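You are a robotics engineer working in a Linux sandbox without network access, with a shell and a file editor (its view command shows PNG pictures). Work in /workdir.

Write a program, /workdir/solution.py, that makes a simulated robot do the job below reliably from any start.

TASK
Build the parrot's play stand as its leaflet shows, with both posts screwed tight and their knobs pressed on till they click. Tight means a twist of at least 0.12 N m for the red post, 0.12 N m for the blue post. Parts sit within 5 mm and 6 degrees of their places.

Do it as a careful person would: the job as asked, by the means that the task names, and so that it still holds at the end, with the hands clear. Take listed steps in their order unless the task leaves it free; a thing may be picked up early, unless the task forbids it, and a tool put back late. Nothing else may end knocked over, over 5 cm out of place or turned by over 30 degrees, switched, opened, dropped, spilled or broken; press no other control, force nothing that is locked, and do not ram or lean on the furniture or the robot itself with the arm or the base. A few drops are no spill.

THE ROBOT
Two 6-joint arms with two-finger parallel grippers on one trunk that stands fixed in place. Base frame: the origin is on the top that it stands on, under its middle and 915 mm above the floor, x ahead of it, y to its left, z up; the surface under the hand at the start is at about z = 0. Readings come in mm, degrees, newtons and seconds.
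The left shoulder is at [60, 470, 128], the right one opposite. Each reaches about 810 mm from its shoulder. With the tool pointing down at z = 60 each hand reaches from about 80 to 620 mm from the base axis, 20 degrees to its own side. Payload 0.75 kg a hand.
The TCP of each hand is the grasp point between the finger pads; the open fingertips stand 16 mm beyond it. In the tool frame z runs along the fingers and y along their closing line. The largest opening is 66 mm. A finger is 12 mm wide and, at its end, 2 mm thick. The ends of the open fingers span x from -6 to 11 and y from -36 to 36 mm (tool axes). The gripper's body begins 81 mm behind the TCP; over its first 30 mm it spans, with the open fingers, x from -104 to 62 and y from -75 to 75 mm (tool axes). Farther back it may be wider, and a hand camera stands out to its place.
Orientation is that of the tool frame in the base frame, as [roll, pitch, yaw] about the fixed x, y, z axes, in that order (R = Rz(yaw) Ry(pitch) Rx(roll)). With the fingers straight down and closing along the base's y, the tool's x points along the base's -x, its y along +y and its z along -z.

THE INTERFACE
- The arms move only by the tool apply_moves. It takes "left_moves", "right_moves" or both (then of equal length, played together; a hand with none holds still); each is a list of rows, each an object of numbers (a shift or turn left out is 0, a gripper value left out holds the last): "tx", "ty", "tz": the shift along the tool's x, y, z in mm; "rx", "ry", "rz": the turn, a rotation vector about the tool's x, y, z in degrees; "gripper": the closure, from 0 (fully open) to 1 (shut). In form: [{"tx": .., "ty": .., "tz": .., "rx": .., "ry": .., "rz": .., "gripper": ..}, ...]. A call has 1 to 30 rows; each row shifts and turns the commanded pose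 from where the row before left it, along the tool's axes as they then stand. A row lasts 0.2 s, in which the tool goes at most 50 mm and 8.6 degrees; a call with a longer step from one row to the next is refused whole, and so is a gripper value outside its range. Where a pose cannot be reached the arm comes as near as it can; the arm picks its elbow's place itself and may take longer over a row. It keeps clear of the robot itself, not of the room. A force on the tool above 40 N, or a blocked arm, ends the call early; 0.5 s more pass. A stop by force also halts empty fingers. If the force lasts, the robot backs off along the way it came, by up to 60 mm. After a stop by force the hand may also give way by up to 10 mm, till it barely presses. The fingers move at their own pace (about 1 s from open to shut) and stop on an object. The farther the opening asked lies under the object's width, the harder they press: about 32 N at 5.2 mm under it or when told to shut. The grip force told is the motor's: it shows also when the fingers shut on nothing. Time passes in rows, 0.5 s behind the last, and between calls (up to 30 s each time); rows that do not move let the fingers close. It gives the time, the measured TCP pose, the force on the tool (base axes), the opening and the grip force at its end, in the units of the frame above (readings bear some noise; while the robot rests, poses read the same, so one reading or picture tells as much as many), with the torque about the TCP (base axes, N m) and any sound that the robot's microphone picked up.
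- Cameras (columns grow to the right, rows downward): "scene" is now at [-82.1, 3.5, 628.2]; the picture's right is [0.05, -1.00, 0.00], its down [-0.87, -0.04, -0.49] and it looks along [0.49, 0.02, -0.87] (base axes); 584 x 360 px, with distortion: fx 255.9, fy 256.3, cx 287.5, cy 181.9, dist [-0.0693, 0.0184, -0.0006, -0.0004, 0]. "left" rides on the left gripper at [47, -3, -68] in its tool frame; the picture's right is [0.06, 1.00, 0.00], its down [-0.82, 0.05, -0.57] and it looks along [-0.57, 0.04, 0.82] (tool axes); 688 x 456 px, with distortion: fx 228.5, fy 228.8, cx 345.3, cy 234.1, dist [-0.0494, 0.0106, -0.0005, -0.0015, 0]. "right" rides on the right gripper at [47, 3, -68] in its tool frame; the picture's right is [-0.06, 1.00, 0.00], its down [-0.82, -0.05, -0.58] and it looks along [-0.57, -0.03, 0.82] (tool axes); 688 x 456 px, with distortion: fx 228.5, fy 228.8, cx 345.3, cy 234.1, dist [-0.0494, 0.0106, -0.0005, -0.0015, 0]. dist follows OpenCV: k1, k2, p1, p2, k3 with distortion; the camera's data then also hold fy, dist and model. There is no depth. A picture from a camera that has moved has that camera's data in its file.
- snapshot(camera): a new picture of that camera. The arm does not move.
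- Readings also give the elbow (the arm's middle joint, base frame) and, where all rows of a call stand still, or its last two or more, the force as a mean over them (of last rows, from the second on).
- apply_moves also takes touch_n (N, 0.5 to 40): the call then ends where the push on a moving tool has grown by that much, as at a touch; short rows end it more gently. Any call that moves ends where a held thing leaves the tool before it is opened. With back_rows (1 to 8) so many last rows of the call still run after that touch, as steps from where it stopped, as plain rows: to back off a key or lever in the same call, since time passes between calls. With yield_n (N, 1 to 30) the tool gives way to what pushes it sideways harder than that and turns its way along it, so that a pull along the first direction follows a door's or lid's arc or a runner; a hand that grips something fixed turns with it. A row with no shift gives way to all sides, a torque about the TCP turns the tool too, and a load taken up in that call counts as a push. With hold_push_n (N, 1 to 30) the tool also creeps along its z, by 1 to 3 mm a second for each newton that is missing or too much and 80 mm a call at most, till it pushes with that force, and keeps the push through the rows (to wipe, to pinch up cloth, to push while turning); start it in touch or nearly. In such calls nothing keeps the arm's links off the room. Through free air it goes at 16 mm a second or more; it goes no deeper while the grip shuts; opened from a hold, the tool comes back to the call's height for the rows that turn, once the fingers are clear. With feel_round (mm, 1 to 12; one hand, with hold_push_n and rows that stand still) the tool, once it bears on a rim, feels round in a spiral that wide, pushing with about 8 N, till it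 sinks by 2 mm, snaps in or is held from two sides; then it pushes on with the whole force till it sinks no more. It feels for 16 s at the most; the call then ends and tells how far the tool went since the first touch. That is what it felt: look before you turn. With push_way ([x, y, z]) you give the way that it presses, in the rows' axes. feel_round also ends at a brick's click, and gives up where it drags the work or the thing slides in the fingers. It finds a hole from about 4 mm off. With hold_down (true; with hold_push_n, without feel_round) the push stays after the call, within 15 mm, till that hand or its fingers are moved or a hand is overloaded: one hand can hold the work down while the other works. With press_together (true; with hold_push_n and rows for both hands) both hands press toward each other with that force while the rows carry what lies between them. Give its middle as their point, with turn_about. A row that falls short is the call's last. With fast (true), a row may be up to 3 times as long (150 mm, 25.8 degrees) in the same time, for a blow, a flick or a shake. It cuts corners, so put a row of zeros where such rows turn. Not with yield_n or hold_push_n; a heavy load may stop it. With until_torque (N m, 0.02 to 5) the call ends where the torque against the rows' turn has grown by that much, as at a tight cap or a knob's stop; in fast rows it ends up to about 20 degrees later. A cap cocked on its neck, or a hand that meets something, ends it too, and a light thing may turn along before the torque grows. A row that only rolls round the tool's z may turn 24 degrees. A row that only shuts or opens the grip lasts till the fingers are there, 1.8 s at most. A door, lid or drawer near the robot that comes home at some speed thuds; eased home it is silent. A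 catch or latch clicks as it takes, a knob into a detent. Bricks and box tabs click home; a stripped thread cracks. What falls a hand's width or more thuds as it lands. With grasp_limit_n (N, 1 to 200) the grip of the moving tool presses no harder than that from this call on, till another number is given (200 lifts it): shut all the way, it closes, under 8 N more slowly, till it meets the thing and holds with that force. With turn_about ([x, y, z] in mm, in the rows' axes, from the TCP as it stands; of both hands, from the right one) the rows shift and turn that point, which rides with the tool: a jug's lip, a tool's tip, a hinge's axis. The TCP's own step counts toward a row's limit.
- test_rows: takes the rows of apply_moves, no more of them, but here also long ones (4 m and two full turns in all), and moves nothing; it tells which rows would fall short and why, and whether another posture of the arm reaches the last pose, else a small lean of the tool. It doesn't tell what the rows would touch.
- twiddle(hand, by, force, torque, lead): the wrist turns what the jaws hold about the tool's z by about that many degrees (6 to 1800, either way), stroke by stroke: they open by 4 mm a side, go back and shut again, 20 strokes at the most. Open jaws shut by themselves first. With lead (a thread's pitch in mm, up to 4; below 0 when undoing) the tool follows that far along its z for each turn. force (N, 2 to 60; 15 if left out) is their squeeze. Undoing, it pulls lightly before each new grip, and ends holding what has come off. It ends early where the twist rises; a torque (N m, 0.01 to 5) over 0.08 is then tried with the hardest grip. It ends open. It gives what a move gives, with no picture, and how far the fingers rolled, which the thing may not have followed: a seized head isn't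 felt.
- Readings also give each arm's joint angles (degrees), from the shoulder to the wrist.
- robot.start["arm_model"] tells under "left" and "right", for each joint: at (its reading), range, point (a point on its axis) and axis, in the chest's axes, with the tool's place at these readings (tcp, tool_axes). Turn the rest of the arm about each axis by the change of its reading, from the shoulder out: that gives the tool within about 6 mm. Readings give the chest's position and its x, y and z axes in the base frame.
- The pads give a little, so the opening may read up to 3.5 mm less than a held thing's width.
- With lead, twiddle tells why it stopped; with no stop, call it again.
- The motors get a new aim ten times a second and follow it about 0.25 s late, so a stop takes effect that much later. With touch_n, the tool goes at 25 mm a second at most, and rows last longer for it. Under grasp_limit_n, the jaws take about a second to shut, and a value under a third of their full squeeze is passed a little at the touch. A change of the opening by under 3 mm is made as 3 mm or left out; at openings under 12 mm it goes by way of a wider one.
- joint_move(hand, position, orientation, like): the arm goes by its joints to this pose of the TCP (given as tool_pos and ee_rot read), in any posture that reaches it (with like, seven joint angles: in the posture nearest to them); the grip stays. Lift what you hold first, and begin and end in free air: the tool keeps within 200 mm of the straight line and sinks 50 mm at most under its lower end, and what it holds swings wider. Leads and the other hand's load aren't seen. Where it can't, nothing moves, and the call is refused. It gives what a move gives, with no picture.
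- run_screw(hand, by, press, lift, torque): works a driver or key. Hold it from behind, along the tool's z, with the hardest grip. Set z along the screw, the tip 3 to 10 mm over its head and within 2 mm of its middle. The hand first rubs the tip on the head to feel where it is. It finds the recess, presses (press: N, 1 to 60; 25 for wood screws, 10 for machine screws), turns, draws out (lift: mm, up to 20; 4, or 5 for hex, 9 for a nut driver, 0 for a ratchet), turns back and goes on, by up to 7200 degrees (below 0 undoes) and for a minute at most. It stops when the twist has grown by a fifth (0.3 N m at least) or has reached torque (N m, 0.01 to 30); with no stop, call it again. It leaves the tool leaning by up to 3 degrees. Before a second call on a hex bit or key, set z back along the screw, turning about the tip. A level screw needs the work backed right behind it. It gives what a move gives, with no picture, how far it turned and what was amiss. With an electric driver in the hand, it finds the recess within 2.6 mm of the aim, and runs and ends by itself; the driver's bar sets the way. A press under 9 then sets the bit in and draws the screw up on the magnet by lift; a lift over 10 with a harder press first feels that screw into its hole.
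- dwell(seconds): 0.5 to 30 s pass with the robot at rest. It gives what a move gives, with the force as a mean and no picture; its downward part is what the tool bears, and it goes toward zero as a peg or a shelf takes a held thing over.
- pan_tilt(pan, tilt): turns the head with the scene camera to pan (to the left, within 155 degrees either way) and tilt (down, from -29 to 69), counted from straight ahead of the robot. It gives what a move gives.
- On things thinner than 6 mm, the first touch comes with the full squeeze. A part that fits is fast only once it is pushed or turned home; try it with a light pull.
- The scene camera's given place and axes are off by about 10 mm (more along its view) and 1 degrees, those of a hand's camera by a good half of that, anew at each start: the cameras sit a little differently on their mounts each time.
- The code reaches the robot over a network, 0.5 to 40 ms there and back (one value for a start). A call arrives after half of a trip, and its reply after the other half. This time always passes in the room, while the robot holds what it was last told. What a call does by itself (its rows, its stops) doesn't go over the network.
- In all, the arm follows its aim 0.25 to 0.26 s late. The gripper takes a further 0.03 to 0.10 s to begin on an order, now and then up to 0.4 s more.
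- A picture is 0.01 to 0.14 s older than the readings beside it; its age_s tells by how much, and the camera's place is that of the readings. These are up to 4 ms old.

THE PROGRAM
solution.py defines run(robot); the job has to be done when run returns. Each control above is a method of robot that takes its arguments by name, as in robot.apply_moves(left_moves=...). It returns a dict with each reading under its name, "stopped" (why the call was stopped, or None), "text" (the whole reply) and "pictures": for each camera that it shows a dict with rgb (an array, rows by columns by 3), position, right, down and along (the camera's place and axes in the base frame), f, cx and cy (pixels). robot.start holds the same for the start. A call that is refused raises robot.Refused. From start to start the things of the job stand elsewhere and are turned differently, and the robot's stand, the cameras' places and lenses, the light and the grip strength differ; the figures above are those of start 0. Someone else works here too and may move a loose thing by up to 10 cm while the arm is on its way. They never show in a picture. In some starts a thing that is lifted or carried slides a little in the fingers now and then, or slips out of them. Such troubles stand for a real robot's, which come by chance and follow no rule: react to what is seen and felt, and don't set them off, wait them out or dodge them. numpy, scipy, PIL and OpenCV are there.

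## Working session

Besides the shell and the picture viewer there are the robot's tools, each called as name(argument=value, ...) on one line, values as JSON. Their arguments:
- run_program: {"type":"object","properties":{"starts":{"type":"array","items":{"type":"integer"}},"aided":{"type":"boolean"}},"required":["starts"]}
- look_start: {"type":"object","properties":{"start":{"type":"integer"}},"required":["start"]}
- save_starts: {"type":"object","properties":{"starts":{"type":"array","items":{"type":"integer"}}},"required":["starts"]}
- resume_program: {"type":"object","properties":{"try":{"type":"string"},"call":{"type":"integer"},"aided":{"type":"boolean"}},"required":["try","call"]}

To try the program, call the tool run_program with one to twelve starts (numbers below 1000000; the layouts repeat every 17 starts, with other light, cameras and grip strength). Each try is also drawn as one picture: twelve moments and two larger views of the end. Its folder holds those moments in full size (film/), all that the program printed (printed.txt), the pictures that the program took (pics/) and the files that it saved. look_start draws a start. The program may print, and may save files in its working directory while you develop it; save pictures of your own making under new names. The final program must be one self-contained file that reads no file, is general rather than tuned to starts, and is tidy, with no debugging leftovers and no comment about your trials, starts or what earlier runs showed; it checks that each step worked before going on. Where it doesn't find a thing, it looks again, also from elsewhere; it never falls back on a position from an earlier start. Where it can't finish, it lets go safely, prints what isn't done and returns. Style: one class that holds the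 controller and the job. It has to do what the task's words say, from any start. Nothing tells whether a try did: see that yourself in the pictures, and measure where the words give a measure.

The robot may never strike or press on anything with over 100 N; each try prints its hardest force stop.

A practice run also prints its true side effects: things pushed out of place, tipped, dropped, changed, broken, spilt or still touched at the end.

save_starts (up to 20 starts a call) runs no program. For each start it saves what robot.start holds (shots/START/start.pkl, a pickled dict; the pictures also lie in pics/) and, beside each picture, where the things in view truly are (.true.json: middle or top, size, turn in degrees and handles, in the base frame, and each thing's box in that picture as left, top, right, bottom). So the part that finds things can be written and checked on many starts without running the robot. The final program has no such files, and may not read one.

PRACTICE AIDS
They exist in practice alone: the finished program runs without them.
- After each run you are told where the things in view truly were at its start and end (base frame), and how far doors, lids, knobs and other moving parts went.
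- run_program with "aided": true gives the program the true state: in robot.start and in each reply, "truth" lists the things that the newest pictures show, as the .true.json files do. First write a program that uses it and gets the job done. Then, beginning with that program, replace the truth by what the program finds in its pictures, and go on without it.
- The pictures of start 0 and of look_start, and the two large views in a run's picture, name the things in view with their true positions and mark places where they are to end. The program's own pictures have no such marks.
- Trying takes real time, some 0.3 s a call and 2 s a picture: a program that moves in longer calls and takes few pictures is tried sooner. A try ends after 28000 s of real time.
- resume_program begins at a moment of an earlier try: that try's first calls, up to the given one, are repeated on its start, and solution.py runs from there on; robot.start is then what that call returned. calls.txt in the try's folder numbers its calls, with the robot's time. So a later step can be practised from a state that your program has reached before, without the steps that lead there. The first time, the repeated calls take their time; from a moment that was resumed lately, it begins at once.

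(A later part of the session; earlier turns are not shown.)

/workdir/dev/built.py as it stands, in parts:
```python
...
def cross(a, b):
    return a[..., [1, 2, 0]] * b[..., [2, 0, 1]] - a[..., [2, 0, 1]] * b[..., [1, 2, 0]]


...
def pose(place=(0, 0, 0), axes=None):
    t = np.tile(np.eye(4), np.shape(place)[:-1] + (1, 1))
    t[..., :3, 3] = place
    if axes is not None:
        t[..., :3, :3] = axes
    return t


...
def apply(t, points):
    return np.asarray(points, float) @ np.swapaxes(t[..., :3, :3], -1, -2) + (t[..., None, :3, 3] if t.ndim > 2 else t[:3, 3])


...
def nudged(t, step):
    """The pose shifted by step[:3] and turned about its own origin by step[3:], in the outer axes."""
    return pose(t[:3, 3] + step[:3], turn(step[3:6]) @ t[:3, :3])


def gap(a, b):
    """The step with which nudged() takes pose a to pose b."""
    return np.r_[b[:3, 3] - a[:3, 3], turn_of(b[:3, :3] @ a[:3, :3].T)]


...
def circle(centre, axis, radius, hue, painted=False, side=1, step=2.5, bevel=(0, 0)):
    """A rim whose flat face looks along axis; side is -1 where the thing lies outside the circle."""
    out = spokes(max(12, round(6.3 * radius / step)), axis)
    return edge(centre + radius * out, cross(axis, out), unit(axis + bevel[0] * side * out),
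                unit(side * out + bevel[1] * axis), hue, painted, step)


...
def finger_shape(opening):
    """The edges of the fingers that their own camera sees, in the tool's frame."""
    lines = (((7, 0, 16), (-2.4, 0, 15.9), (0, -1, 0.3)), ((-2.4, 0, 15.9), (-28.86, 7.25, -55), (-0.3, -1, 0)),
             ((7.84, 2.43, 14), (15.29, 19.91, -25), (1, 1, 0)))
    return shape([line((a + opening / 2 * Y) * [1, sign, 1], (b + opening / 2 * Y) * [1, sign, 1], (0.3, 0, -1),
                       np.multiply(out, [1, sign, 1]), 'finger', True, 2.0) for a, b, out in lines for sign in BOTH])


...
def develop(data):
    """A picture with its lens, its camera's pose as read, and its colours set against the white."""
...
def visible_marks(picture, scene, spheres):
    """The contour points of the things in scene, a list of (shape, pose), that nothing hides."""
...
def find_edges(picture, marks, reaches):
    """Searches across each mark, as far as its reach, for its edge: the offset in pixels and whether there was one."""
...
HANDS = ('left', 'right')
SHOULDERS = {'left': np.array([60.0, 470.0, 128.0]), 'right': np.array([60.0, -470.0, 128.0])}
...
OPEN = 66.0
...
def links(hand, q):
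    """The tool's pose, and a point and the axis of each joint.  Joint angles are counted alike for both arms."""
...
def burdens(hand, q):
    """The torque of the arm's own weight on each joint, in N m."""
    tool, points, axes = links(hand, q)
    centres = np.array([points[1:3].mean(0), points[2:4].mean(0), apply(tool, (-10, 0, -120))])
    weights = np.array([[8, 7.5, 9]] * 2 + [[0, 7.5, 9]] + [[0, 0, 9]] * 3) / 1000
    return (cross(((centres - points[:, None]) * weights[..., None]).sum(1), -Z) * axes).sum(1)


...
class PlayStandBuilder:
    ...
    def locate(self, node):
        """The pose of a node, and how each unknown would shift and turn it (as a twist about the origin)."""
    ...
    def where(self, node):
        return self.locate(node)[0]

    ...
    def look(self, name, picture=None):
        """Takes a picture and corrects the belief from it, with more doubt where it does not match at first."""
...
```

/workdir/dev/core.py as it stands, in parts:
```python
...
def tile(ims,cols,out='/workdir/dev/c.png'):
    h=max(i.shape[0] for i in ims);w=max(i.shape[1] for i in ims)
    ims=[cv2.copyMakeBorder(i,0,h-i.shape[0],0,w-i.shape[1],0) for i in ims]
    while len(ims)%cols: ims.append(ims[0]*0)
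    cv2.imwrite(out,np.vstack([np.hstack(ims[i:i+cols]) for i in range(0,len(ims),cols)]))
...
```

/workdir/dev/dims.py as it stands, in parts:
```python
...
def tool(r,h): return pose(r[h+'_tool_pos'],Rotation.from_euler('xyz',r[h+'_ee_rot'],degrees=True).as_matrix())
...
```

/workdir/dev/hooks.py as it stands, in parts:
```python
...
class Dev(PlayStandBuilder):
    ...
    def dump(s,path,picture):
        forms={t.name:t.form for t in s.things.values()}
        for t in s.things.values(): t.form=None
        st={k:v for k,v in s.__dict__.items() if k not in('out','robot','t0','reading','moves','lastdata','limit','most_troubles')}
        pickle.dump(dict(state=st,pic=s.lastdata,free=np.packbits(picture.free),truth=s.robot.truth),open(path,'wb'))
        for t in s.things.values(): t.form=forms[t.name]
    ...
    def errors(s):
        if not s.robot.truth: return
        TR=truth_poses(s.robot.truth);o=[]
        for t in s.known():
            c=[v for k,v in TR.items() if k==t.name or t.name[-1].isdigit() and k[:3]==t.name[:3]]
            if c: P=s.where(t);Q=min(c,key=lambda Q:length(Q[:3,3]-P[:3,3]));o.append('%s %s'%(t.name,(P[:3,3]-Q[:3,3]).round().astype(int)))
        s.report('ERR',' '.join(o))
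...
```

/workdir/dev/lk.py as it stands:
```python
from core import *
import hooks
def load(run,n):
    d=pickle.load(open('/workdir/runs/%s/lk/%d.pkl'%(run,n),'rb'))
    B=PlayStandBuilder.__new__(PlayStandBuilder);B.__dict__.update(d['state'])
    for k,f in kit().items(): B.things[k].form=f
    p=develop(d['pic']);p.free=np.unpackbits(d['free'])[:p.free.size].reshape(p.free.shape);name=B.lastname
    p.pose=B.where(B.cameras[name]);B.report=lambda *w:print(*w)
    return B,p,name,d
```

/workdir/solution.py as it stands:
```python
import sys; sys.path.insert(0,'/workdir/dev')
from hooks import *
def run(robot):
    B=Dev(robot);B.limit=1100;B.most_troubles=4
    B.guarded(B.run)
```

```bash
cd /workdir; grep -l twiddle runs/0*/solution.py | head; for r in $(grep -l twiddle runs/0*/solution.py | head -4); do d=$(dirname $r); grep -h -i "twiddle" $d/out.txt $d/printed.txt 2>/dev/null | cut -c1-300 | head -5; done
```

```text
runs/017_start1/solution.py
  51    74    TEXT twiddle fingers rolled: 151.0 | strokes: 5 | stopped: the twist at the wrist rose to the torque asked for
  52   119 twiddle [   0.56   -3.08  -11.54    1.38    0.47 -176.48] F [-1.1, 2.3, -1.7] [-0.12, 0.05, 0.39] open 52.8 the twist at the wrist rose to the torque asked for
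  53   119    TEXT twiddle fingers rolled: 13.0 | strokes: 3 | stopped: the arm has no room for the strokes
  54   152 twiddle [   0.53   -3.85  -11.16    1.46   -0.06 -176.49] F [3.1, -3.9, -0.6] [0.03, 0.0, 0.12] open 20.9 the arm has no room for the strokes
  55   152    TEXT twiddle fingers rolled: 3.0 | strokes: 3 | stopped: the arm has no room for the strokes
```

```bash
cd /workdir; cat > /tmp/t.py <<'E'
import sys;sys.path.insert(0,'/workdir/dev')
from lk import *
np.set_printoptions(precision=1,suppress=True,linewidth=170)
run=sys.argv[1];import os
for n in range(int(sys.argv[2]),int(sys.argv[3])):
    if not os.path.exists('/workdir/runs/%s/lk/%d.pkl'%(run,n)): continue
    B,p,name,d=load(run,n)
    if name=='scene': continue
    a=B.arms[name];T=links(name,a.q)[0];print(n,name,a.q,'tcp',T[:3,3],'aim-tcp',gap(T,a.aim),a.aim_known)
E
python3 /tmp/t.py 043_start26 52 96; echo;  awk '$1>=128 && $1<=192' runs/043_start21/out.txt | grep -v "look " | cut -c1-150 | tail -42
```

```text
54 left [ -58.1   39.3   38.5    0.4  102.3 -149.2] tcp [340.9  21.3 185.6] aim-tcp [-1.7 -0.3 11.6 -1.  -0.5  0.7] True
56 left [ -58.8   40.3   36.5    0.3  103.1 -150. ] tcp [336.6  15.3 186.5] aim-tcp [-1.1 -2.9 10.4 -1.1 -0.5 -0.2] True
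61 left [ -58.9   41.6   36.1    0.1  103.2 -149.1] tcp [336.1  12.9 176.4] aim-tcp [-0.6 -0.5 20.5 -1.9 -1.2  0.8] True
63 left [ -58.9   41.1   35.2    0.4  103.6 -149.1] tcp [337.1  13.3 185.7] aim-tcp [-0.3  2.4 21.9 -2.  -1.5 -0.2] True
65 left [ -58.9   41.2   35.6    0.7  103.4 -148.9] tcp [337.9  13.9 182.7] aim-tcp [ 0.2  0.6  7.9 -0.5 -0.4  0.1] True
70 left [ -58.7   42.    35.5    0.7  104.1 -149.3] tcp [338.7  16.1 175.8] aim-tcp [-0.6 -1.6 14.8 -1.7 -1.1  0.2] True
72 left [ -58.7   41.5   34.9    0.4  103.9 -149.4] tcp [338.7  14.2 183.5] aim-tcp [-0.9  1.8 23.  -2.2 -1.4  0. ] True
77 left [ -58.5   40.9   35.5    0.5  103.6 -149.5] tcp [340.1  16.1 186. ] aim-tcp [-2.3 -0.1 20.5 -2.  -1.2  0.3] True
79 left [ -58.5   41.6   35.5   -0.3  105.1 -149.8] tcp [335.4  18.6 179.6] aim-tcp [-0.6 -0.2  7.7 -0.8 -0.3  0. ] True
81 left [ -58.6   38.8   39.9    0.1  101.5 -149.8] tcp [335.5  19.3 183. ] aim-tcp [-3.5 -0.4 19.4 -2.  -1.3 -0.1] True
83 left [ -58.6   39.1   40.3   -0.1  100.7 -149.9] tcp [336.   17.2 178.2] aim-tcp [-1.3 -0.9  8.7 -0.8 -0.2 -0. ] True
88 left [ -58.9   39.5   39.9   -0.4  100.8 -149.4] tcp [333.3  14.4 176.5] aim-tcp [ 1.5  2.  10.3 -0.8 -0.5  0.9] True
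90 left [ -59.1   43.6   31.7    0.3  105.2 -149.3] tcp [337.5   8.2 180. ] aim-tcp [-1.4 -1.8 11.  -1.2 -0.8 -0.2] True
95 left [-58.3  43.7  31.    1.  106.5  -7.7] tcp [344.4  15.9 182.7] aim-tcp [-0.1  0.1 13.8 -1.6 -1.  -0.1] False

 133   147 screw left 0.01 [-10.35  38.64 185.  ]
 136   157   miss [-3.84  8.1  -3.86  8.15 -0.85  0.72 -2.46] 9.01
 138   158   miss [-0.02  0.41 -0.03  0.46 -0.17  0.   -0.53] 0.46
 141   162   miss [10.14  8.2  10.14  8.2  -0.41  0.17  3.56] 13.04
 143   164   miss [ 0.55 -0.12  0.55 -0.12 -0.28  0.05 -0.13] 0.57
 145   165    TRUTH play stand base [ 232. -112.   18.] -3.0 0
 145   165    TRUTH red post [127. -35. 119.] -23.0 0
 145   170 twist 0.1 299.2 0.12 False 5.9
 148   175   miss [ 6.82  0.52  6.82  0.52  0.33 -0.22 -0.85] 6.84
 150   177   miss [-1.64 -0.03 -1.64 -0.03 -0.1   0.15 -1.19] 1.64
 152   178   miss [ 0.09 -0.95  0.1  -0.95 -0.43 -0.29 -1.18] 0.95
 154   179    TRUTH play stand base [ 225. -110.   18.] -2.0 0
 154   179    TRUTH red post [120. -34. 117.] 40.0 0
 154   184 twist 0.1 299.0 0.11 False 4.93
 157   188   miss [ 7.25 -1.47  7.25 -1.47 -0.   -0.53  1.06] 7.4
 159   190   miss [-1.3   0.19 -1.3   0.19  0.1  -0.16 -1.12] 1.32
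 161   191   miss [-1.24 -0.34 -1.24 -0.34 -0.15 -0.17 -0.88] 1.28
 163   192   miss [ 0.72 -0.09  0.72 -0.09 -0.11 -0.68 -0.38] 0.72
 165   194    TRUTH play stand base [ 217. -108.   18.] -3.0 0
 165   194    TRUTH red post [113. -30. 116.] 110.0 0
 165   199 twist 0.1 299.6 0.13 False 3.21
 168   204   miss [ 9.12 -2.85  9.13 -2.85  0.32 -0.8   0.93] 9.56
 170   206   miss [-2.94 -0.72 -2.94 -0.72 -0.07 -0.03 -0.84] 3.02
 172   207   miss [-0.96 -0.02 -0.96 -0.02  0.08 -0.55 -0.33] 0.96
 174   208    TRUTH play stand base [ 208. -112.   26.] -2.0 5
 174   208    TRUTH red post [103. -27. 117.] -73.0 5
 174   208    TEXT apply_moves stopped in row 14 (left hand): the held thing left the tool; the commanded pose is now the measured one
 174   214 twist 0.1 299.6 -0.03 True 1.4
 175   214    TRUTH play stand base [ 204. -109.   18.] -4.0 0
 177   217   miss [12.3  -1.72 12.29 -1.71 -0.83 -1.29  3.67] 12.41
 179   219   miss [ 0.09  2.27  0.09  2.27  0.51 -0.18  1.  ] 2.27
 181   220   miss [-0.08  2.18 -0.08  2.18  0.42 -0.11  2.7 ] 2.18
 183   221   miss [ 0.04  1.54  0.04  1.54  1.06 -0.01 -3.33] 1.54
 184   221    TRUTH red post [100. -32. 115.] -76.0 0
 185   222    TEXT apply_moves stopped in row 7 (left hand): the held thing left the tool; the commanded pose is now the measured one
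 185   226 twist 0.17 23.0 -0.04 True -0.13
 187   228 height [-0.03  0.17  0.06  0.28  0.24  0.  ]
 188   228    TRUTH play stand base [ 196. -124.   18.] 1.0 0
 188   228    TRUTH red post [ 86. -55. 115.] -71.0 0
 189   231 CHECKPOINT DONE red post real 390
 190   231 scene bb:88/230 rp:62/49 bp:69/18 rk:0/0 bk:0/0 yr:90/25 gr:0/0 pp:75/30 s1:83/79 s2:76/75 r1:83/44 r2:83/44 r3:89/44 r4:67/44 c1:88/22 c2:
 190   231 way blue post 2.13 left [-0.92  0.   55.07]
```

```bash
cd /workdir; awk '$1>=133 && $1<=150' runs/043_start21/out.txt | grep "look " | cut -c1-150;  python3 /tmp/t.py 043_start21 134 160; for r in runs/04[23]_start*; do echo -n "${r#runs/}: "; awk '$3=="screw"{printf " | %s", $4; s=1; n=0; last=0} s&&$3=="miss"{ if ($1-last>2 && last>0) printf " %s", $NF; last=$1} $3=="height"{s=0}' $r/out.txt; echo; done
```

```text
 133   147   look right [-0.08 -0.04  0.03 -0.01  0.    0.01] bb:97/330 rp:82/135
 136   157   look left [-2.11  1.98 -3.74 -0.65  0.49  0.02] bb:92/276 rp:79/128
 138   158   look left [ 0.43  0.74 -0.47  0.04  0.01  0.15] bb:93/287 rp:77/125
 141   162   look left [ 8.39  9.2  -1.48 -0.31  0.41  0.1 ] bb:95/354 rp:92/104 pp:13/41
 143   164   look left [ 0.61  0.95  0.16 -0.1  -0.04  0.04] bb:95/353 rp:90/123
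 148   175   look left [ 4.53  2.71 -1.67 -0.1   0.05  0.25] bb:95/347 rp:85/112 pp:11/33
 150   177   look left [ 0.14  0.75 -0.24  0.02  0.03 -0.09] bb:96/343 rp:90/123
136 left [-79.9  18.   68.7  -3.   94.1  -2.7] tcp [128.   28.6 212.3] aim-tcp [-0.1 -2.3 10.7 -1.2 -0.3  0. ] True
138 left [-80.   20.5  64.5  -2.2  96.3  -2.6] tcp [131.6  20.  214.3] aim-tcp [ 1.4 -1.3 10.9 -1.1 -0.4 -0.1] True
141 left [ -79.7   30.3   53.1   -2.1   97.6 -148.6] tcp [141.8 -20.9 191.4] aim-tcp [ 3.   0.4 10.2 -0.9 -0.2  1.2] True
143 left [ -81.    32.4   50.3   -2.    98.5 -149.9] tcp [132.1 -29.6 187.4] aim-tcp [-1.1 -1.8 10.5 -1.1 -0.4 -0.2] True
148 left [ -81.2   33.    49.6   -1.7   99.  -148.7] tcp [131.6 -30.6 185.7] aim-tcp [-0.5 -0.9 12.2 -1.5 -0.2  0.7] True
150 left [ -82.    32.5   50.5   -2.1   98.2 -149.4] tcp [123.1 -31.4 185.5] aim-tcp [-1.   1.5 18.9 -1.9 -0.4 -0. ] True
152 left [ -82.    32.5   50.5   -1.7   97.9 -149.4] tcp [124.7 -32.3 185.5] aim-tcp [ 1.8  0.3 14.7 -1.5 -0.5 -0. ] True
157 left [ -82.    32.6   50.2   -1.5   98.3 -148.6] tcp [125.3 -31.8 186.1] aim-tcp [ 1.2 -0.2 14.1 -1.7 -0.3  0.8] True
159 left [ -82.8   32.    51.7   -1.8   97.7 -149.4] tcp [116.9 -30.  183.7] aim-tcp [-1.3  0.9 19.1 -2.2 -0.1 -0.1] True
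042_start17:  | right 1.63 1.23 1.52 0.85 | right 0.56 0.15 | right 1.31 1.09 0.58 0.61 0.63
042_start29:  | left 3.64 2.05 2.62 0.59 1.98 | left 4.0 3.38 1.53 3.09 2.02
042_start3:  | left 2.15 5.0 6.21 5.81 2.02 | right 1.73 0.89 1.63 0.3 0.73
042_start5:  | left 3.44 1.72 0.62 2.55 0.82 | right 3.24 1.81 0.88 1.03 0.45 0.88
042_start6: 
042_start7:  | left 1.88 4.93 7.0 7.06 2.0 | right 1.38 0.64 1.99 0.77 0.45
043_start18:  | left 2.67 1.66 0.97 1.15 0.88 | right 2.84 1.44 1.2 1.75 0.58
043_start19: 
043_start20:  | left 3.43 1.06 2.52 2.13 1.34 | right 1.81 0.58 1.18 1.27 0.94
043_start21:  | left 13.04 6.84 7.4 9.56 12.41 | right 3.17 0.74 1.17 1.25 0.78
043_start23:  | left 2.04 1.63 1.76 1.01 0.63 | right 1.86 0.58 1.01 0.48 0.82
043_start25:  | left 1.57 0.77 1.63 1.27 1.4 | right 1.72 1.66 0.56 1.22 1.42
043_start26:  | left 8.02 1.72 1.11 5.85 7.1 17.33
043_start27:  | left 4.09 1.89 0.49 1.38 1.17 | right 1.74 1.69 0.98 1.94 0.51
043_start28:  | left 1.2 2.68 1.32 1.75 0.72 | right 2.66 1.29 1.36 1.3 0.67
043_start6:  | left 0.5 1.91 0.64 1.37 0.95 | right 3.15 1.17 1.05 0.89 0.98
```

```bash
cd /workdir; for r in 042_start3 042_start7; do awk '$3=="screw"{s++} s==1&&($3=="miss"||$3=="TRUTH"||$3=="twist"||$3=="look"){print} $3=="height"{exit}' runs/$r/out.txt | cut -c1-110 | grep -v "TRUTH red" | head -44; echo; done
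```

```text
  51    77   look left [-2.8  -6.25  4.96 -0.13 -0.13  0.19] bb:99/220 rp:58/73
  51    77   miss [-4.87 -8.8  -4.87 -8.47  0.03  0.02  4.94] 10.05
  53    78   look left [-0.44 -0.74 -0.16  0.24  0.04  0.01] bb:100/189 rp:68/43
  53    78   miss [ 1.3   1.09  1.3   1.03 -0.1  -0.18  2.37] 1.7
  56    81   look left [ 0.14 -1.81 -0.21  0.27  0.   -0.01] bb:99/248 rp:77/121
  56    81   miss [-1.24 -1.76 -1.24 -1.76 -0.51 -0.07  1.88] 2.15
  58    82   look left [-0.07 -0.48  0.33  0.03 -0.01  0.02] bb:98/247 rp:74/123
  58    82   miss [ 0.38 -0.14  0.38 -0.14  0.28 -0.4  -0.07] 0.4
  60    89 twist 0.1 299.6 0.14 False 4.93
  63    93   look left [-1.2  -3.28  1.09  0.18  0.15  0.14] bb:100/247 rp:76/126
  63    93   miss [-3.8  -3.24 -3.8  -3.24  0.47 -0.09 -3.29] 5.0
  65    94   look left [ 0.   -0.74  0.33  0.04 -0.08  0.  ] bb:100/244 rp:75/124
  65    94   miss [-0.63 -0.07 -0.63 -0.07  1.42 -1.09 -0.94] 0.64
  67    96    TRUTH play stand base [275. -81.  18.] -91.0 0
  67    99 twist 0.1 299.4 0.13 False 3.09
  70   104   look left [-1.02 -3.21  0.96  0.17  0.04  0.09] bb:99/247 rp:76/123
  70   104   miss [-5.01 -3.67 -5.   -3.66  0.74 -1.6   4.97] 6.21
  72   105   look left [ 0.   -0.57  0.55  0.    0.01  0.09] bb:99/247 rp:73/121
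  72   105   miss [ 2.4   0.07  2.4   0.07 -0.26 -0.37  2.28] 2.4
  74   106   look left [ 0.05 -0.26 -0.48  0.1  -0.01  0.02] bb:98/247 rp:74/121
  74   106   miss [ 0.12  0.61  0.12  0.61 -0.11  0.24  2.26] 0.62
  76   108   look left [-0.12 -0.09  0.25  0.03 -0.   -0.  ] bb:99/246 rp:71/123
  76   108   miss [-0.12 -0.19 -0.11 -0.19  0.14  0.62 -1.54] 0.22
  78   114 twist 0.1 299.3 0.15 False 1.67
  81   119   look left [-0.62 -2.54  0.5   0.17  0.16  0.06] bb:96/251 rp:75/124
  81   119   miss [-2.85 -5.07 -2.85 -5.07 -0.19  0.92 -1.27] 5.81
  83   120   look left [ 0.21 -0.43  0.16  0.08 -0.05  0.07] bb:100/246 rp:73/123
  83   120   miss [ 0.36 -0.11  0.36 -0.11  1.02 -0.15  2.31] 0.38
  85   122   look left [ 0.02 -0.25 -0.21  0.04 -0.01  0.01] bb:99/246 rp:72/124
  85   122   miss [-0.47 -0.05 -0.47 -0.05  1.19  0.17  1.24] 0.48
  87   123    TRUTH play stand base [276. -76.  18.] -90.0 0
  87   130 twist 0.1 179.7 -0.31 True -0.03
  90   132   look left [3.84 2.68 1.97 0.29 0.16 0.14] bb:92/280 rp:75/118
  90   132   miss [ 1.73 -1.04  1.73 -1.03  1.39  0.75 -0.5 ] 2.02
  92   133   look left [ 0.22  0.15  0.01 -0.03  0.03 -0.03] bb:96/279 rp:73/123
  92   133   miss [ 0.26 -0.64  0.26 -0.64 -0.05  0.23 -2.45] 0.7
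  94   134   look left [ 0.19  0.15 -0.36  0.1   0.   -0.02] bb:97/279 rp:72/123
  94   134   miss [ 0.02 -0.51  0.02 -0.51 -0.09  0.26 -1.9 ] 0.51
  96   136   look left [ 0.09  0.08  0.12 -0.03  0.02  0.01] bb:95/279 rp:73/123
  96   136   miss [ 0.03 -0.47  0.03 -0.47 -0.12  0.28 -1.7 ] 0.47
  98   139 twist 0.17 8.3 -0.16 True -0.53
 100   140   look left [ 0.75  0.58 -0.07  0.03  0.01  0.02] bb:92/284 rp:75/123

  48    73   look left [-3.65 -5.6   5.08 -0.3  -0.1   0.1 ] bb:99/209 rp:58/71
  48    73   miss [-3.48 -4.73 -3.48 -4.8   0.1  -0.47  1.77] 5.93
  50    75   look left [ 0.04 -0.79  0.13  0.06 -0.08  0.01] bb:100/165 rp:66/64
  50    75   miss [-0.07 -1.32 -0.06 -1.45  1.16 -1.42  1.58] 1.46
  53    78   look left [-0.22 -2.1  -0.43  0.3   0.07 -0.16] bb:99/250 rp:79/128
  53    78   miss [ 0.09 -1.88  0.09 -1.87 -0.16  0.1  -0.36] 1.88
  55    79   look left [ 0.24 -0.26  0.06  0.09 -0.02  0.26] bb:100/250 rp:73/127
  55    79   miss [-0.12 -0.92 -0.12 -0.92  0.14  0.11  1.44] 0.93
  57    84 twist 0.1 299.5 0.09 False 4.96
  60    89   look left [-0.56 -1.81  2.05  0.1   0.05 -0.92] bb:98/251 rp:72/127
  60    89   miss [-3.13 -3.81 -3.13 -3.81  0.24  0.09  2.27] 4.93
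  62    90   look left [-0.41 -1.58 -0.72  0.18 -0.07  1.02] bb:99/245 rp:77/131
  62    90   miss [ 0.4   0.42  0.4   0.43  2.25 -0.58 -4.11] 0.59
  64    91   look left [ 0.21 -0.21 -0.19  0.03 -0.    0.04] bb:99/251 rp:77/127
  64    91   miss [ 1.26 -0.62  1.26 -0.62 -0.14 -0.19  1.11] 1.4
  66    93   look left [ 0.21 -0.23  0.28  0.02 -0.06  0.1 ] bb:99/249 rp:76/128
  66    93   miss [ 0.3  -0.11  0.3  -0.11  0.09  0.14 -0.2 ] 0.32
  68    94    TRUTH play stand base [290. -84.  18.] -91.0 0
  68    99 twist 0.1 299.0 0.12 False 3.15
  71   103   look left [-0.51 -2.34 -1.18  0.17  0.03 -1.13] bb:98/250 rp:77/125
  71   103   miss [-6.32 -3.01 -6.32 -3.01 -0.13  0.39  1.36] 7.0
  73   104   look left [-0.89 -1.34  2.24  0.04 -0.05  1.28] bb:100/250 rp:74/127
  73   104   miss [ 1.62 -0.12  1.62 -0.12 -0.2  -0.08  1.05] 1.63
  75   106   look left [ 0.54 -0.25 -0.07 -0.01 -0.05  0.09] bb:100/251 rp:73/127
  75   106   miss [ 0.75  0.17  0.75  0.17 -0.08  0.2   1.05] 0.77
  77   107    TRUTH play stand base [295. -80.  18.] -92.0 0
  77   113 twist 0.1 299.4 0.11 False 1.6
  80   117   look left [-0.55 -2.48  0.75  0.12  0.05 -0.56] bb:99/250 rp:74/126
  80   117   miss [-6.27 -3.25 -6.27 -3.25  0.01  0.81 -1.09] 7.06
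  82   119   look left [-0.4  -1.14  0.58  0.03 -0.11  0.9 ] bb:98/250 rp:73/126
  82   119   miss [-1.18 -0.43 -1.18 -0.43 -0.2  -0.04  2.27] 1.26
  84   120   look left [ 0.25 -0.18 -0.5   0.07  0.01  0.08] bb:99/250 rp:76/129
  84   120   miss [ 0.73 -0.06  0.73 -0.06  0.39 -0.26 -2.44] 0.74
  86   121   look left [-0.03  0.12  0.42  0.01  0.01  0.04] bb:99/252 rp:73/126
  86   121   miss [ 0.41 -0.73  0.42 -0.74 -0.28 -0.48  2.29] 0.84
  88   130 twist 0.1 189.4 -0.3 True -0.2
  91   132   look left [ 3.18  2.76  1.88  0.38 -0.06  0.35] bb:95/309 rp:72/127
  91   132   miss [1.48 1.34 1.48 1.34 0.11 0.31 1.97] 2.0
  93   134   look left [-0.1  -0.03  0.06 -0.02  0.03  0.08] bb:95/299 rp:71/128
  93   134   miss [-0.14 -0.29 -0.15 -0.29  0.24  1.15 -2.82] 0.33
  95   135   look left [-0.    0.25 -0.29  0.06  0.06 -0.01] bb:92/303 rp:74/127
  95   135   miss [-0.02 -0.51 -0.03 -0.51 -0.03  0.98 -1.18] 0.51
  96   135    TRUTH play stand base [292. -75.  18.] -90.0 0
  97   138 twist 0.17 8.6 -0.21 True -0.59
```

```bash
cd /workdir/dev; cat > cams.py <<'E'
from lk import *
import glob
run=sys.argv[1];out=[]
for n in sorted(int(os.path.basename(f)[:-4]) for f in glob.glob('/workdir/runs/%s/lk/*.pkl'%run)):
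    B,p,name,d=load(run,n)
    if name=='scene': continue
    a=B.arms[name];prior=B.where(a.camera);B.look(name,p)
    P,S=B.locate(a.camera);Pb,Sb=B.locate(B.base)
    tr=[t for t in d['truth'] or [] if 'base' in t['name']]
    out.append(dict(n=n,hand=name,q=a.q.copy(),cam=P,prior=prior,base=Pb,shown=B.base.shown*(B.base.share>0.7),mount=a.camera.place.copy(),held=a.held.name if a.held else None,true=tr[0] if tr else None,errors=a.errors.copy(),stand=a.tool.parent.place.copy()))
pickle.dump(out,open('/tmp/cams_%s.pkl'%run,'wb'))
E
(python3 cams.py 043_start21; python3 cams.py 043_start26; python3 cams.py 043_start25) & (python3 cams.py 042_start7; python3 cams.py 042_start3; python3 cams.py 043_start28); wait; ls /tmp/cams*
```

```text
/tmp/cams_042_start3.pkl
/tmp/cams_042_start7.pkl
/tmp/cams_043_start21.pkl
/tmp/cams_043_start25.pkl
/tmp/cams_043_start26.pkl
/tmp/cams_043_start28.pkl
```

```bash
cd /workdir/dev; cat > fitk.py <<'E'
from core import *
from scipy.optimize import least_squares
np.set_printoptions(precision=2,suppress=True,linewidth=190)
def model(h,q,x,mount,extra):
    load=burdens(h,q);e=x[6:12]+np.r_[0,x[12:16],0]*load
    if 'back' in extra:
        tool,pts,axes=links(h,q);c=apply(tool,(-25,0,-120));m=(cross(c-pts,-Z*9e-3)*axes).sum(1)
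        e=e+np.r_[0,0,0,x[22:24],0]*np.tanh(m/0.1)
    T=nudged(pose(SHOULDERS[h]),x[:6])@pose(-SHOULDERS[h])@links(h,q+e)[0]
    if 'flange' in extra: T=T@nudged(np.eye(4),x[16:22])
    return T@mount
for run in sys.argv[1:]:
    D=pickle.load(open('/tmp/cams_%s.pkl'%run,'rb'))
    for h in HANDS:
        d=[];
        for r in D:
            if r['hand']==h and r['shown']>60 and (not d or np.abs(r['q']-d[-1]['q']).max()>4): d.append(r)
        if len(d)<12: continue
        mount=d[-1]['mount']
        for extra in ((),('flange',),('back',),('flange','back')):
            def res(x):
                return np.r_[np.concatenate([gap(model(h,r['q'],x,mount,extra),r['cam'])/[1,1,1,.2,.2,.2] for r in d]),x/np.r_[3,3,3,.4,.4,.4,[2]*6,[.4]*4,[5]*3,[1]*3,1,1]]
            s=least_squares(res,np.zeros(24),loss='soft_l1');R=s.fun[:-24].reshape(-1,6)*[1,1,1,.2,.2,.2]
            print(run[4:],h[0],len(d),'%-18s'%(extra,),'rms',np.sqrt((R**2).mean(0)),'fl',s.x[16:22] if 'flange' in extra else '',s.x[22:] if 'back' in extra else '')
E
python3 fitk.py 043_start21 042_start7 > /tmp/a.txt & python3 fitk.py 042_start3 043_start25 043_start28 > /tmp/b.txt; wait; cat /tmp/a.txt /tmp/b.txt
```

```text
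start21 l 44 ()                 rms [2.89 2.34 2.73 0.15 0.14 0.16] fl  
start21 l 44 ('flange',)        rms [1.5  1.71 0.53 0.1  0.09 0.16] fl [-4.28 -2.95  3.81  0.04 -0.29  0.08] 
start21 l 44 ('back',)          rms [2.71 2.19 2.64 0.13 0.15 0.18] fl  [-0.22 -0.3 ]
start21 l 44 ('flange', 'back') rms [1.51 1.7  0.52 0.1  0.09 0.15] fl [-4.43 -3.    3.83  0.05 -0.34  0.08] [0.09 0.03]
start21 r 56 ()                 rms [1.14 1.94 0.44 0.1  0.14 0.11] fl  
start21 r 56 ('flange',)        rms [1.02 1.78 0.29 0.1  0.13 0.1 ] fl [ 1.06 -0.17  0.63 -0.04 -0.08  0.52] 
start21 r 56 ('back',)          rms [1.13 1.95 0.44 0.1  0.14 0.11] fl  [ 0.05 -0.01]
start21 r 56 ('flange', 'back') rms [1.01 1.79 0.29 0.1  0.13 0.1 ] fl [ 0.91 -0.13  0.6  -0.05 -0.12  0.52] [0.07 0.05]
start7 l 32 ()                 rms [1.78 2.01 1.54 0.16 0.07 0.14] fl  
start7 l 32 ('flange',)        rms [1.89 0.96 0.58 0.09 0.07 0.13] fl [ 3.82  1.7  -1.92  0.01  0.29 -0.5 ] 
start7 l 32 ('back',)          rms [1.86 1.74 1.49 0.12 0.07 0.14] fl  [0.21 0.34]
start7 l 32 ('flange', 'back') rms [1.9  0.96 0.58 0.09 0.07 0.13] fl [ 3.71  1.67 -1.92  0.03  0.26 -0.5 ] [0.04 0.02]
start7 r 46 ()                 rms [1.17 0.8  0.45 0.18 0.1  0.26] fl  
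start7 r 46 ('flange',)        rms [1.05 0.73 0.34 0.16 0.1  0.26] fl [ 0.72  0.33 -0.25 -0.04 -0.08  0.51] 
start7 r 46 ('back',)          rms [1.16 0.8  0.45 0.18 0.1  0.26] fl  [ 0.03 -0.02]
start7 r 46 ('flange', 'back') rms [1.04 0.73 0.34 0.16 0.1  0.26] fl [ 0.67  0.32 -0.24 -0.04 -0.09  0.51] [0.02 0.02]
start3 l 15 ()                 rms [1.84 2.97 2.42 0.22 0.13 0.18] fl  
start3 l 15 ('flange',)        rms [1.3  1.01 0.34 0.13 0.09 0.19] fl [ 4.09  1.34 -4.27  0.06  0.31  0.21] 
start3 l 15 ('back',)          rms [1.77 2.64 2.36 0.19 0.1  0.19] fl  [0.24 0.32]
start3 l 15 ('flange', 'back') rms [1.23 0.96 0.33 0.12 0.09 0.18] fl [ 4.99  1.15 -4.38  0.11  0.59  0.21] [-0.11 -0.34]
start25 l 37 ()                 rms [1.44 1.37 0.4  0.08 0.07 0.27] fl  
start25 l 37 ('flange',)        rms [1.41 1.34 0.4  0.08 0.08 0.27] fl [ 0.43  0.09  0.39  0.   -0.05  0.1 ] 
start25 l 37 ('back',)          rms [1.44 1.36 0.4  0.08 0.07 0.27] fl  [ 0.02 -0.02]
start25 l 37 ('flange', 'back') rms [1.41 1.33 0.4  0.08 0.07 0.27] fl [ 0.41  0.07  0.41  0.01 -0.06  0.1 ] [ 0.04 -0.01]
start25 r 42 ()                 rms [0.94 0.96 0.41 0.11 0.09 0.09] fl  
start25 r 42 ('flange',)        rms [0.89 0.81 0.32 0.1  0.09 0.08] fl [ 0.83 -0.04  0.45 -0.01 -0.06 -0.33] 
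start25 r 42 ('back',)          rms [0.94 0.96 0.41 0.11 0.09 0.09] fl  [ 0.02 -0.01]
start25 r 42 ('flange', 'back') rms [0.89 0.81 0.32 0.09 0.09 0.09] fl [ 0.88 -0.06  0.49 -0.   -0.05 -0.32] [ 0.01 -0.03]
start28 l 36 ()                 rms [1.37 1.44 0.43 0.1  0.09 0.21] fl  
start28 l 36 ('flange',)        rms [1.35 1.4  0.37 0.1  0.09 0.22] fl [ 0.14 -0.12 -0.24  0.05 -0.07  0.45] 
start28 l 36 ('back',)          rms [1.37 1.43 0.43 0.1  0.09 0.21] fl  [-0.04 -0.03]
start28 l 36 ('flange', 'back') rms [1.34 1.4  0.37 0.1  0.09 0.22] fl [ 0.45 -0.17 -0.21  0.06  0.01  0.45] [-0.06 -0.09]
start28 r 47 ()                 rms [0.5  0.65 0.39 0.09 0.05 0.07] fl  
start28 r 47 ('flange',)        rms [0.3  0.47 0.27 0.07 0.05 0.06] fl [ 0.83  0.2   0.17 -0.05 -0.03 -0.02] 
start28 r 47 ('back',)          rms [0.47 0.64 0.38 0.09 0.06 0.07] fl  [0.05 0.03]
start28 r 47 ('flange', 'back') rms [0.3  0.47 0.27 0.07 0.05 0.06] fl [ 0.82  0.22  0.15 -0.05 -0.04 -0.02] [-0.01  0.01]
```

```bash
cd /workdir/dev; cat core.py | head -60; ls ../runs/043_start21/pics | head -8; ls ../runs/043_start21/lk | sort -n | head -5
```

```text
import sys,os,pickle,json,time
sys.path.insert(0,'/workdir/dev')
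if not os.environ.get('NOBUILD'):
    from build import build; build()
from built import *
np.set_printoptions(precision=2,suppress=True,linewidth=170)
def overlay(B,pic,name,scale=1.5,crop=None,label=None):
    im=cv2.resize(np.clip(pic.rgb,0,255).astype(np.uint8)[:,:,::-1],None,fx=scale,fy=scale,interpolation=cv2.INTER_CUBIC)
    sp=np.vstack([B.arm_spheres(a) for h,a in B.arms.items() if h!=name])
    if B.known():
        m=visible_marks(pic,[(t.form,B.where(t)) for t in B.known()],sp)
        if len(m.points):
            g=np.maximum(0.4*length(m.slopes),1);off,f=find_edges(pic,m,2*g)
            for p,ok in zip(m.pixels,f&(np.abs(off)<1.1*g)):
                cv2.circle(im,tuple(np.rint(((p+.5)*scale-.5)*16).astype(int)),15,(0,255,0) if ok else (255,0,255),-1,cv2.LINE_AA,4)
    if crop: im=im[int(crop[1]*scale):int(crop[3]*scale),int(crop[0]*scale):int(crop[2]*scale)].copy()
    if label: cv2.putText(im,label,(5,20),0,0.6,(0,255,255),2)
    return im
def tile(ims,cols,out='/workdir/dev/c.png'):
    h=max(i.shape[0] for i in ims);w=max(i.shape[1] for i in ims)
    ims=[cv2.copyMakeBorder(i,0,h-i.shape[0],0,w-i.shape[1],0) for i in ims]
    while len(ims)%cols: ims.append(ims[0]*0)
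    cv2.imwrite(out,np.vstack([np.hstack(ims[i:i+cols]) for i in range(0,len(ims),cols)]))
def truth_poses(truth):
    out={};n={}
    for t in truth:
        k=t['name'].replace('play stand ','').replace(' chew','').replace('ladder ','').replace('treat ','');x,y,z=t['centre']
        if k in('side','rung','cup'): n[k]=n.get(k,0)+1;k+=' %d'%n[k]
        out[k]=flat(x,y,12.3 if 'rung' in k else t['foot_top_z'][0],t['yaw']+(90 if 'rung' in k else 0))
    return out
000_left.json
000_left.png
000_right.json
000_right.png
000_scene.json
000_scene.png
006_scene.json
006_scene.png
7.pkl
9.pkl
12.pkl
14.pkl
16.pkl
```

```bash
cd /workdir/dev; cat > fing.py <<'E'
from core import *
def data(path):
    j=json.load(open(path+'.json'));j['rgb']=cv2.imread(path+'.png')[:,:,::-1].copy();return j
def fov(B,h,p,scale=2.5):
    a=B.arms[h];p.pose=B.where(a.camera)
    im=cv2.resize(np.clip(p.rgb,0,255).astype(np.uint8)[:,:,::-1],None,fx=scale,fy=scale,interpolation=cv2.INTER_CUBIC)
    m=visible_marks(p,[(finger_shape(OPEN),B.where(a.tool))],np.zeros((0,4)));off,f=find_edges(p,m,np.full(len(m.points),2.5))
    for q,ok in zip(m.pixels,f): cv2.circle(im,tuple(np.rint(((q+.5)*scale-.5)*16).astype(int)),25,(0,255,0) if ok else (255,0,255),-1,cv2.LINE_AA,4)
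    return im[int(150*scale):,int(60*scale):int(630*scale)],f.mean()
if __name__=='__main__':
    from lk import load
    ims=[]
    for run,n in (('043_start21',7),('042_start3',7)):
        B,p,name,d=load(run,n);p=develop(d['pic']);im,s=fov(B,name,p);ims.append(im);print(name,s,gap(B.arms[name].mount,B.arms[name].camera.place))
    tile(ims,1)
E
python3 fing.py
```

```text
left 0.6923076923076923 [ 5.5   4.85 -8.5   0.09  0.3  -0.06]
left 0.8 [ 2.74  0.86 -2.57  0.15  0.69  0.32]
```

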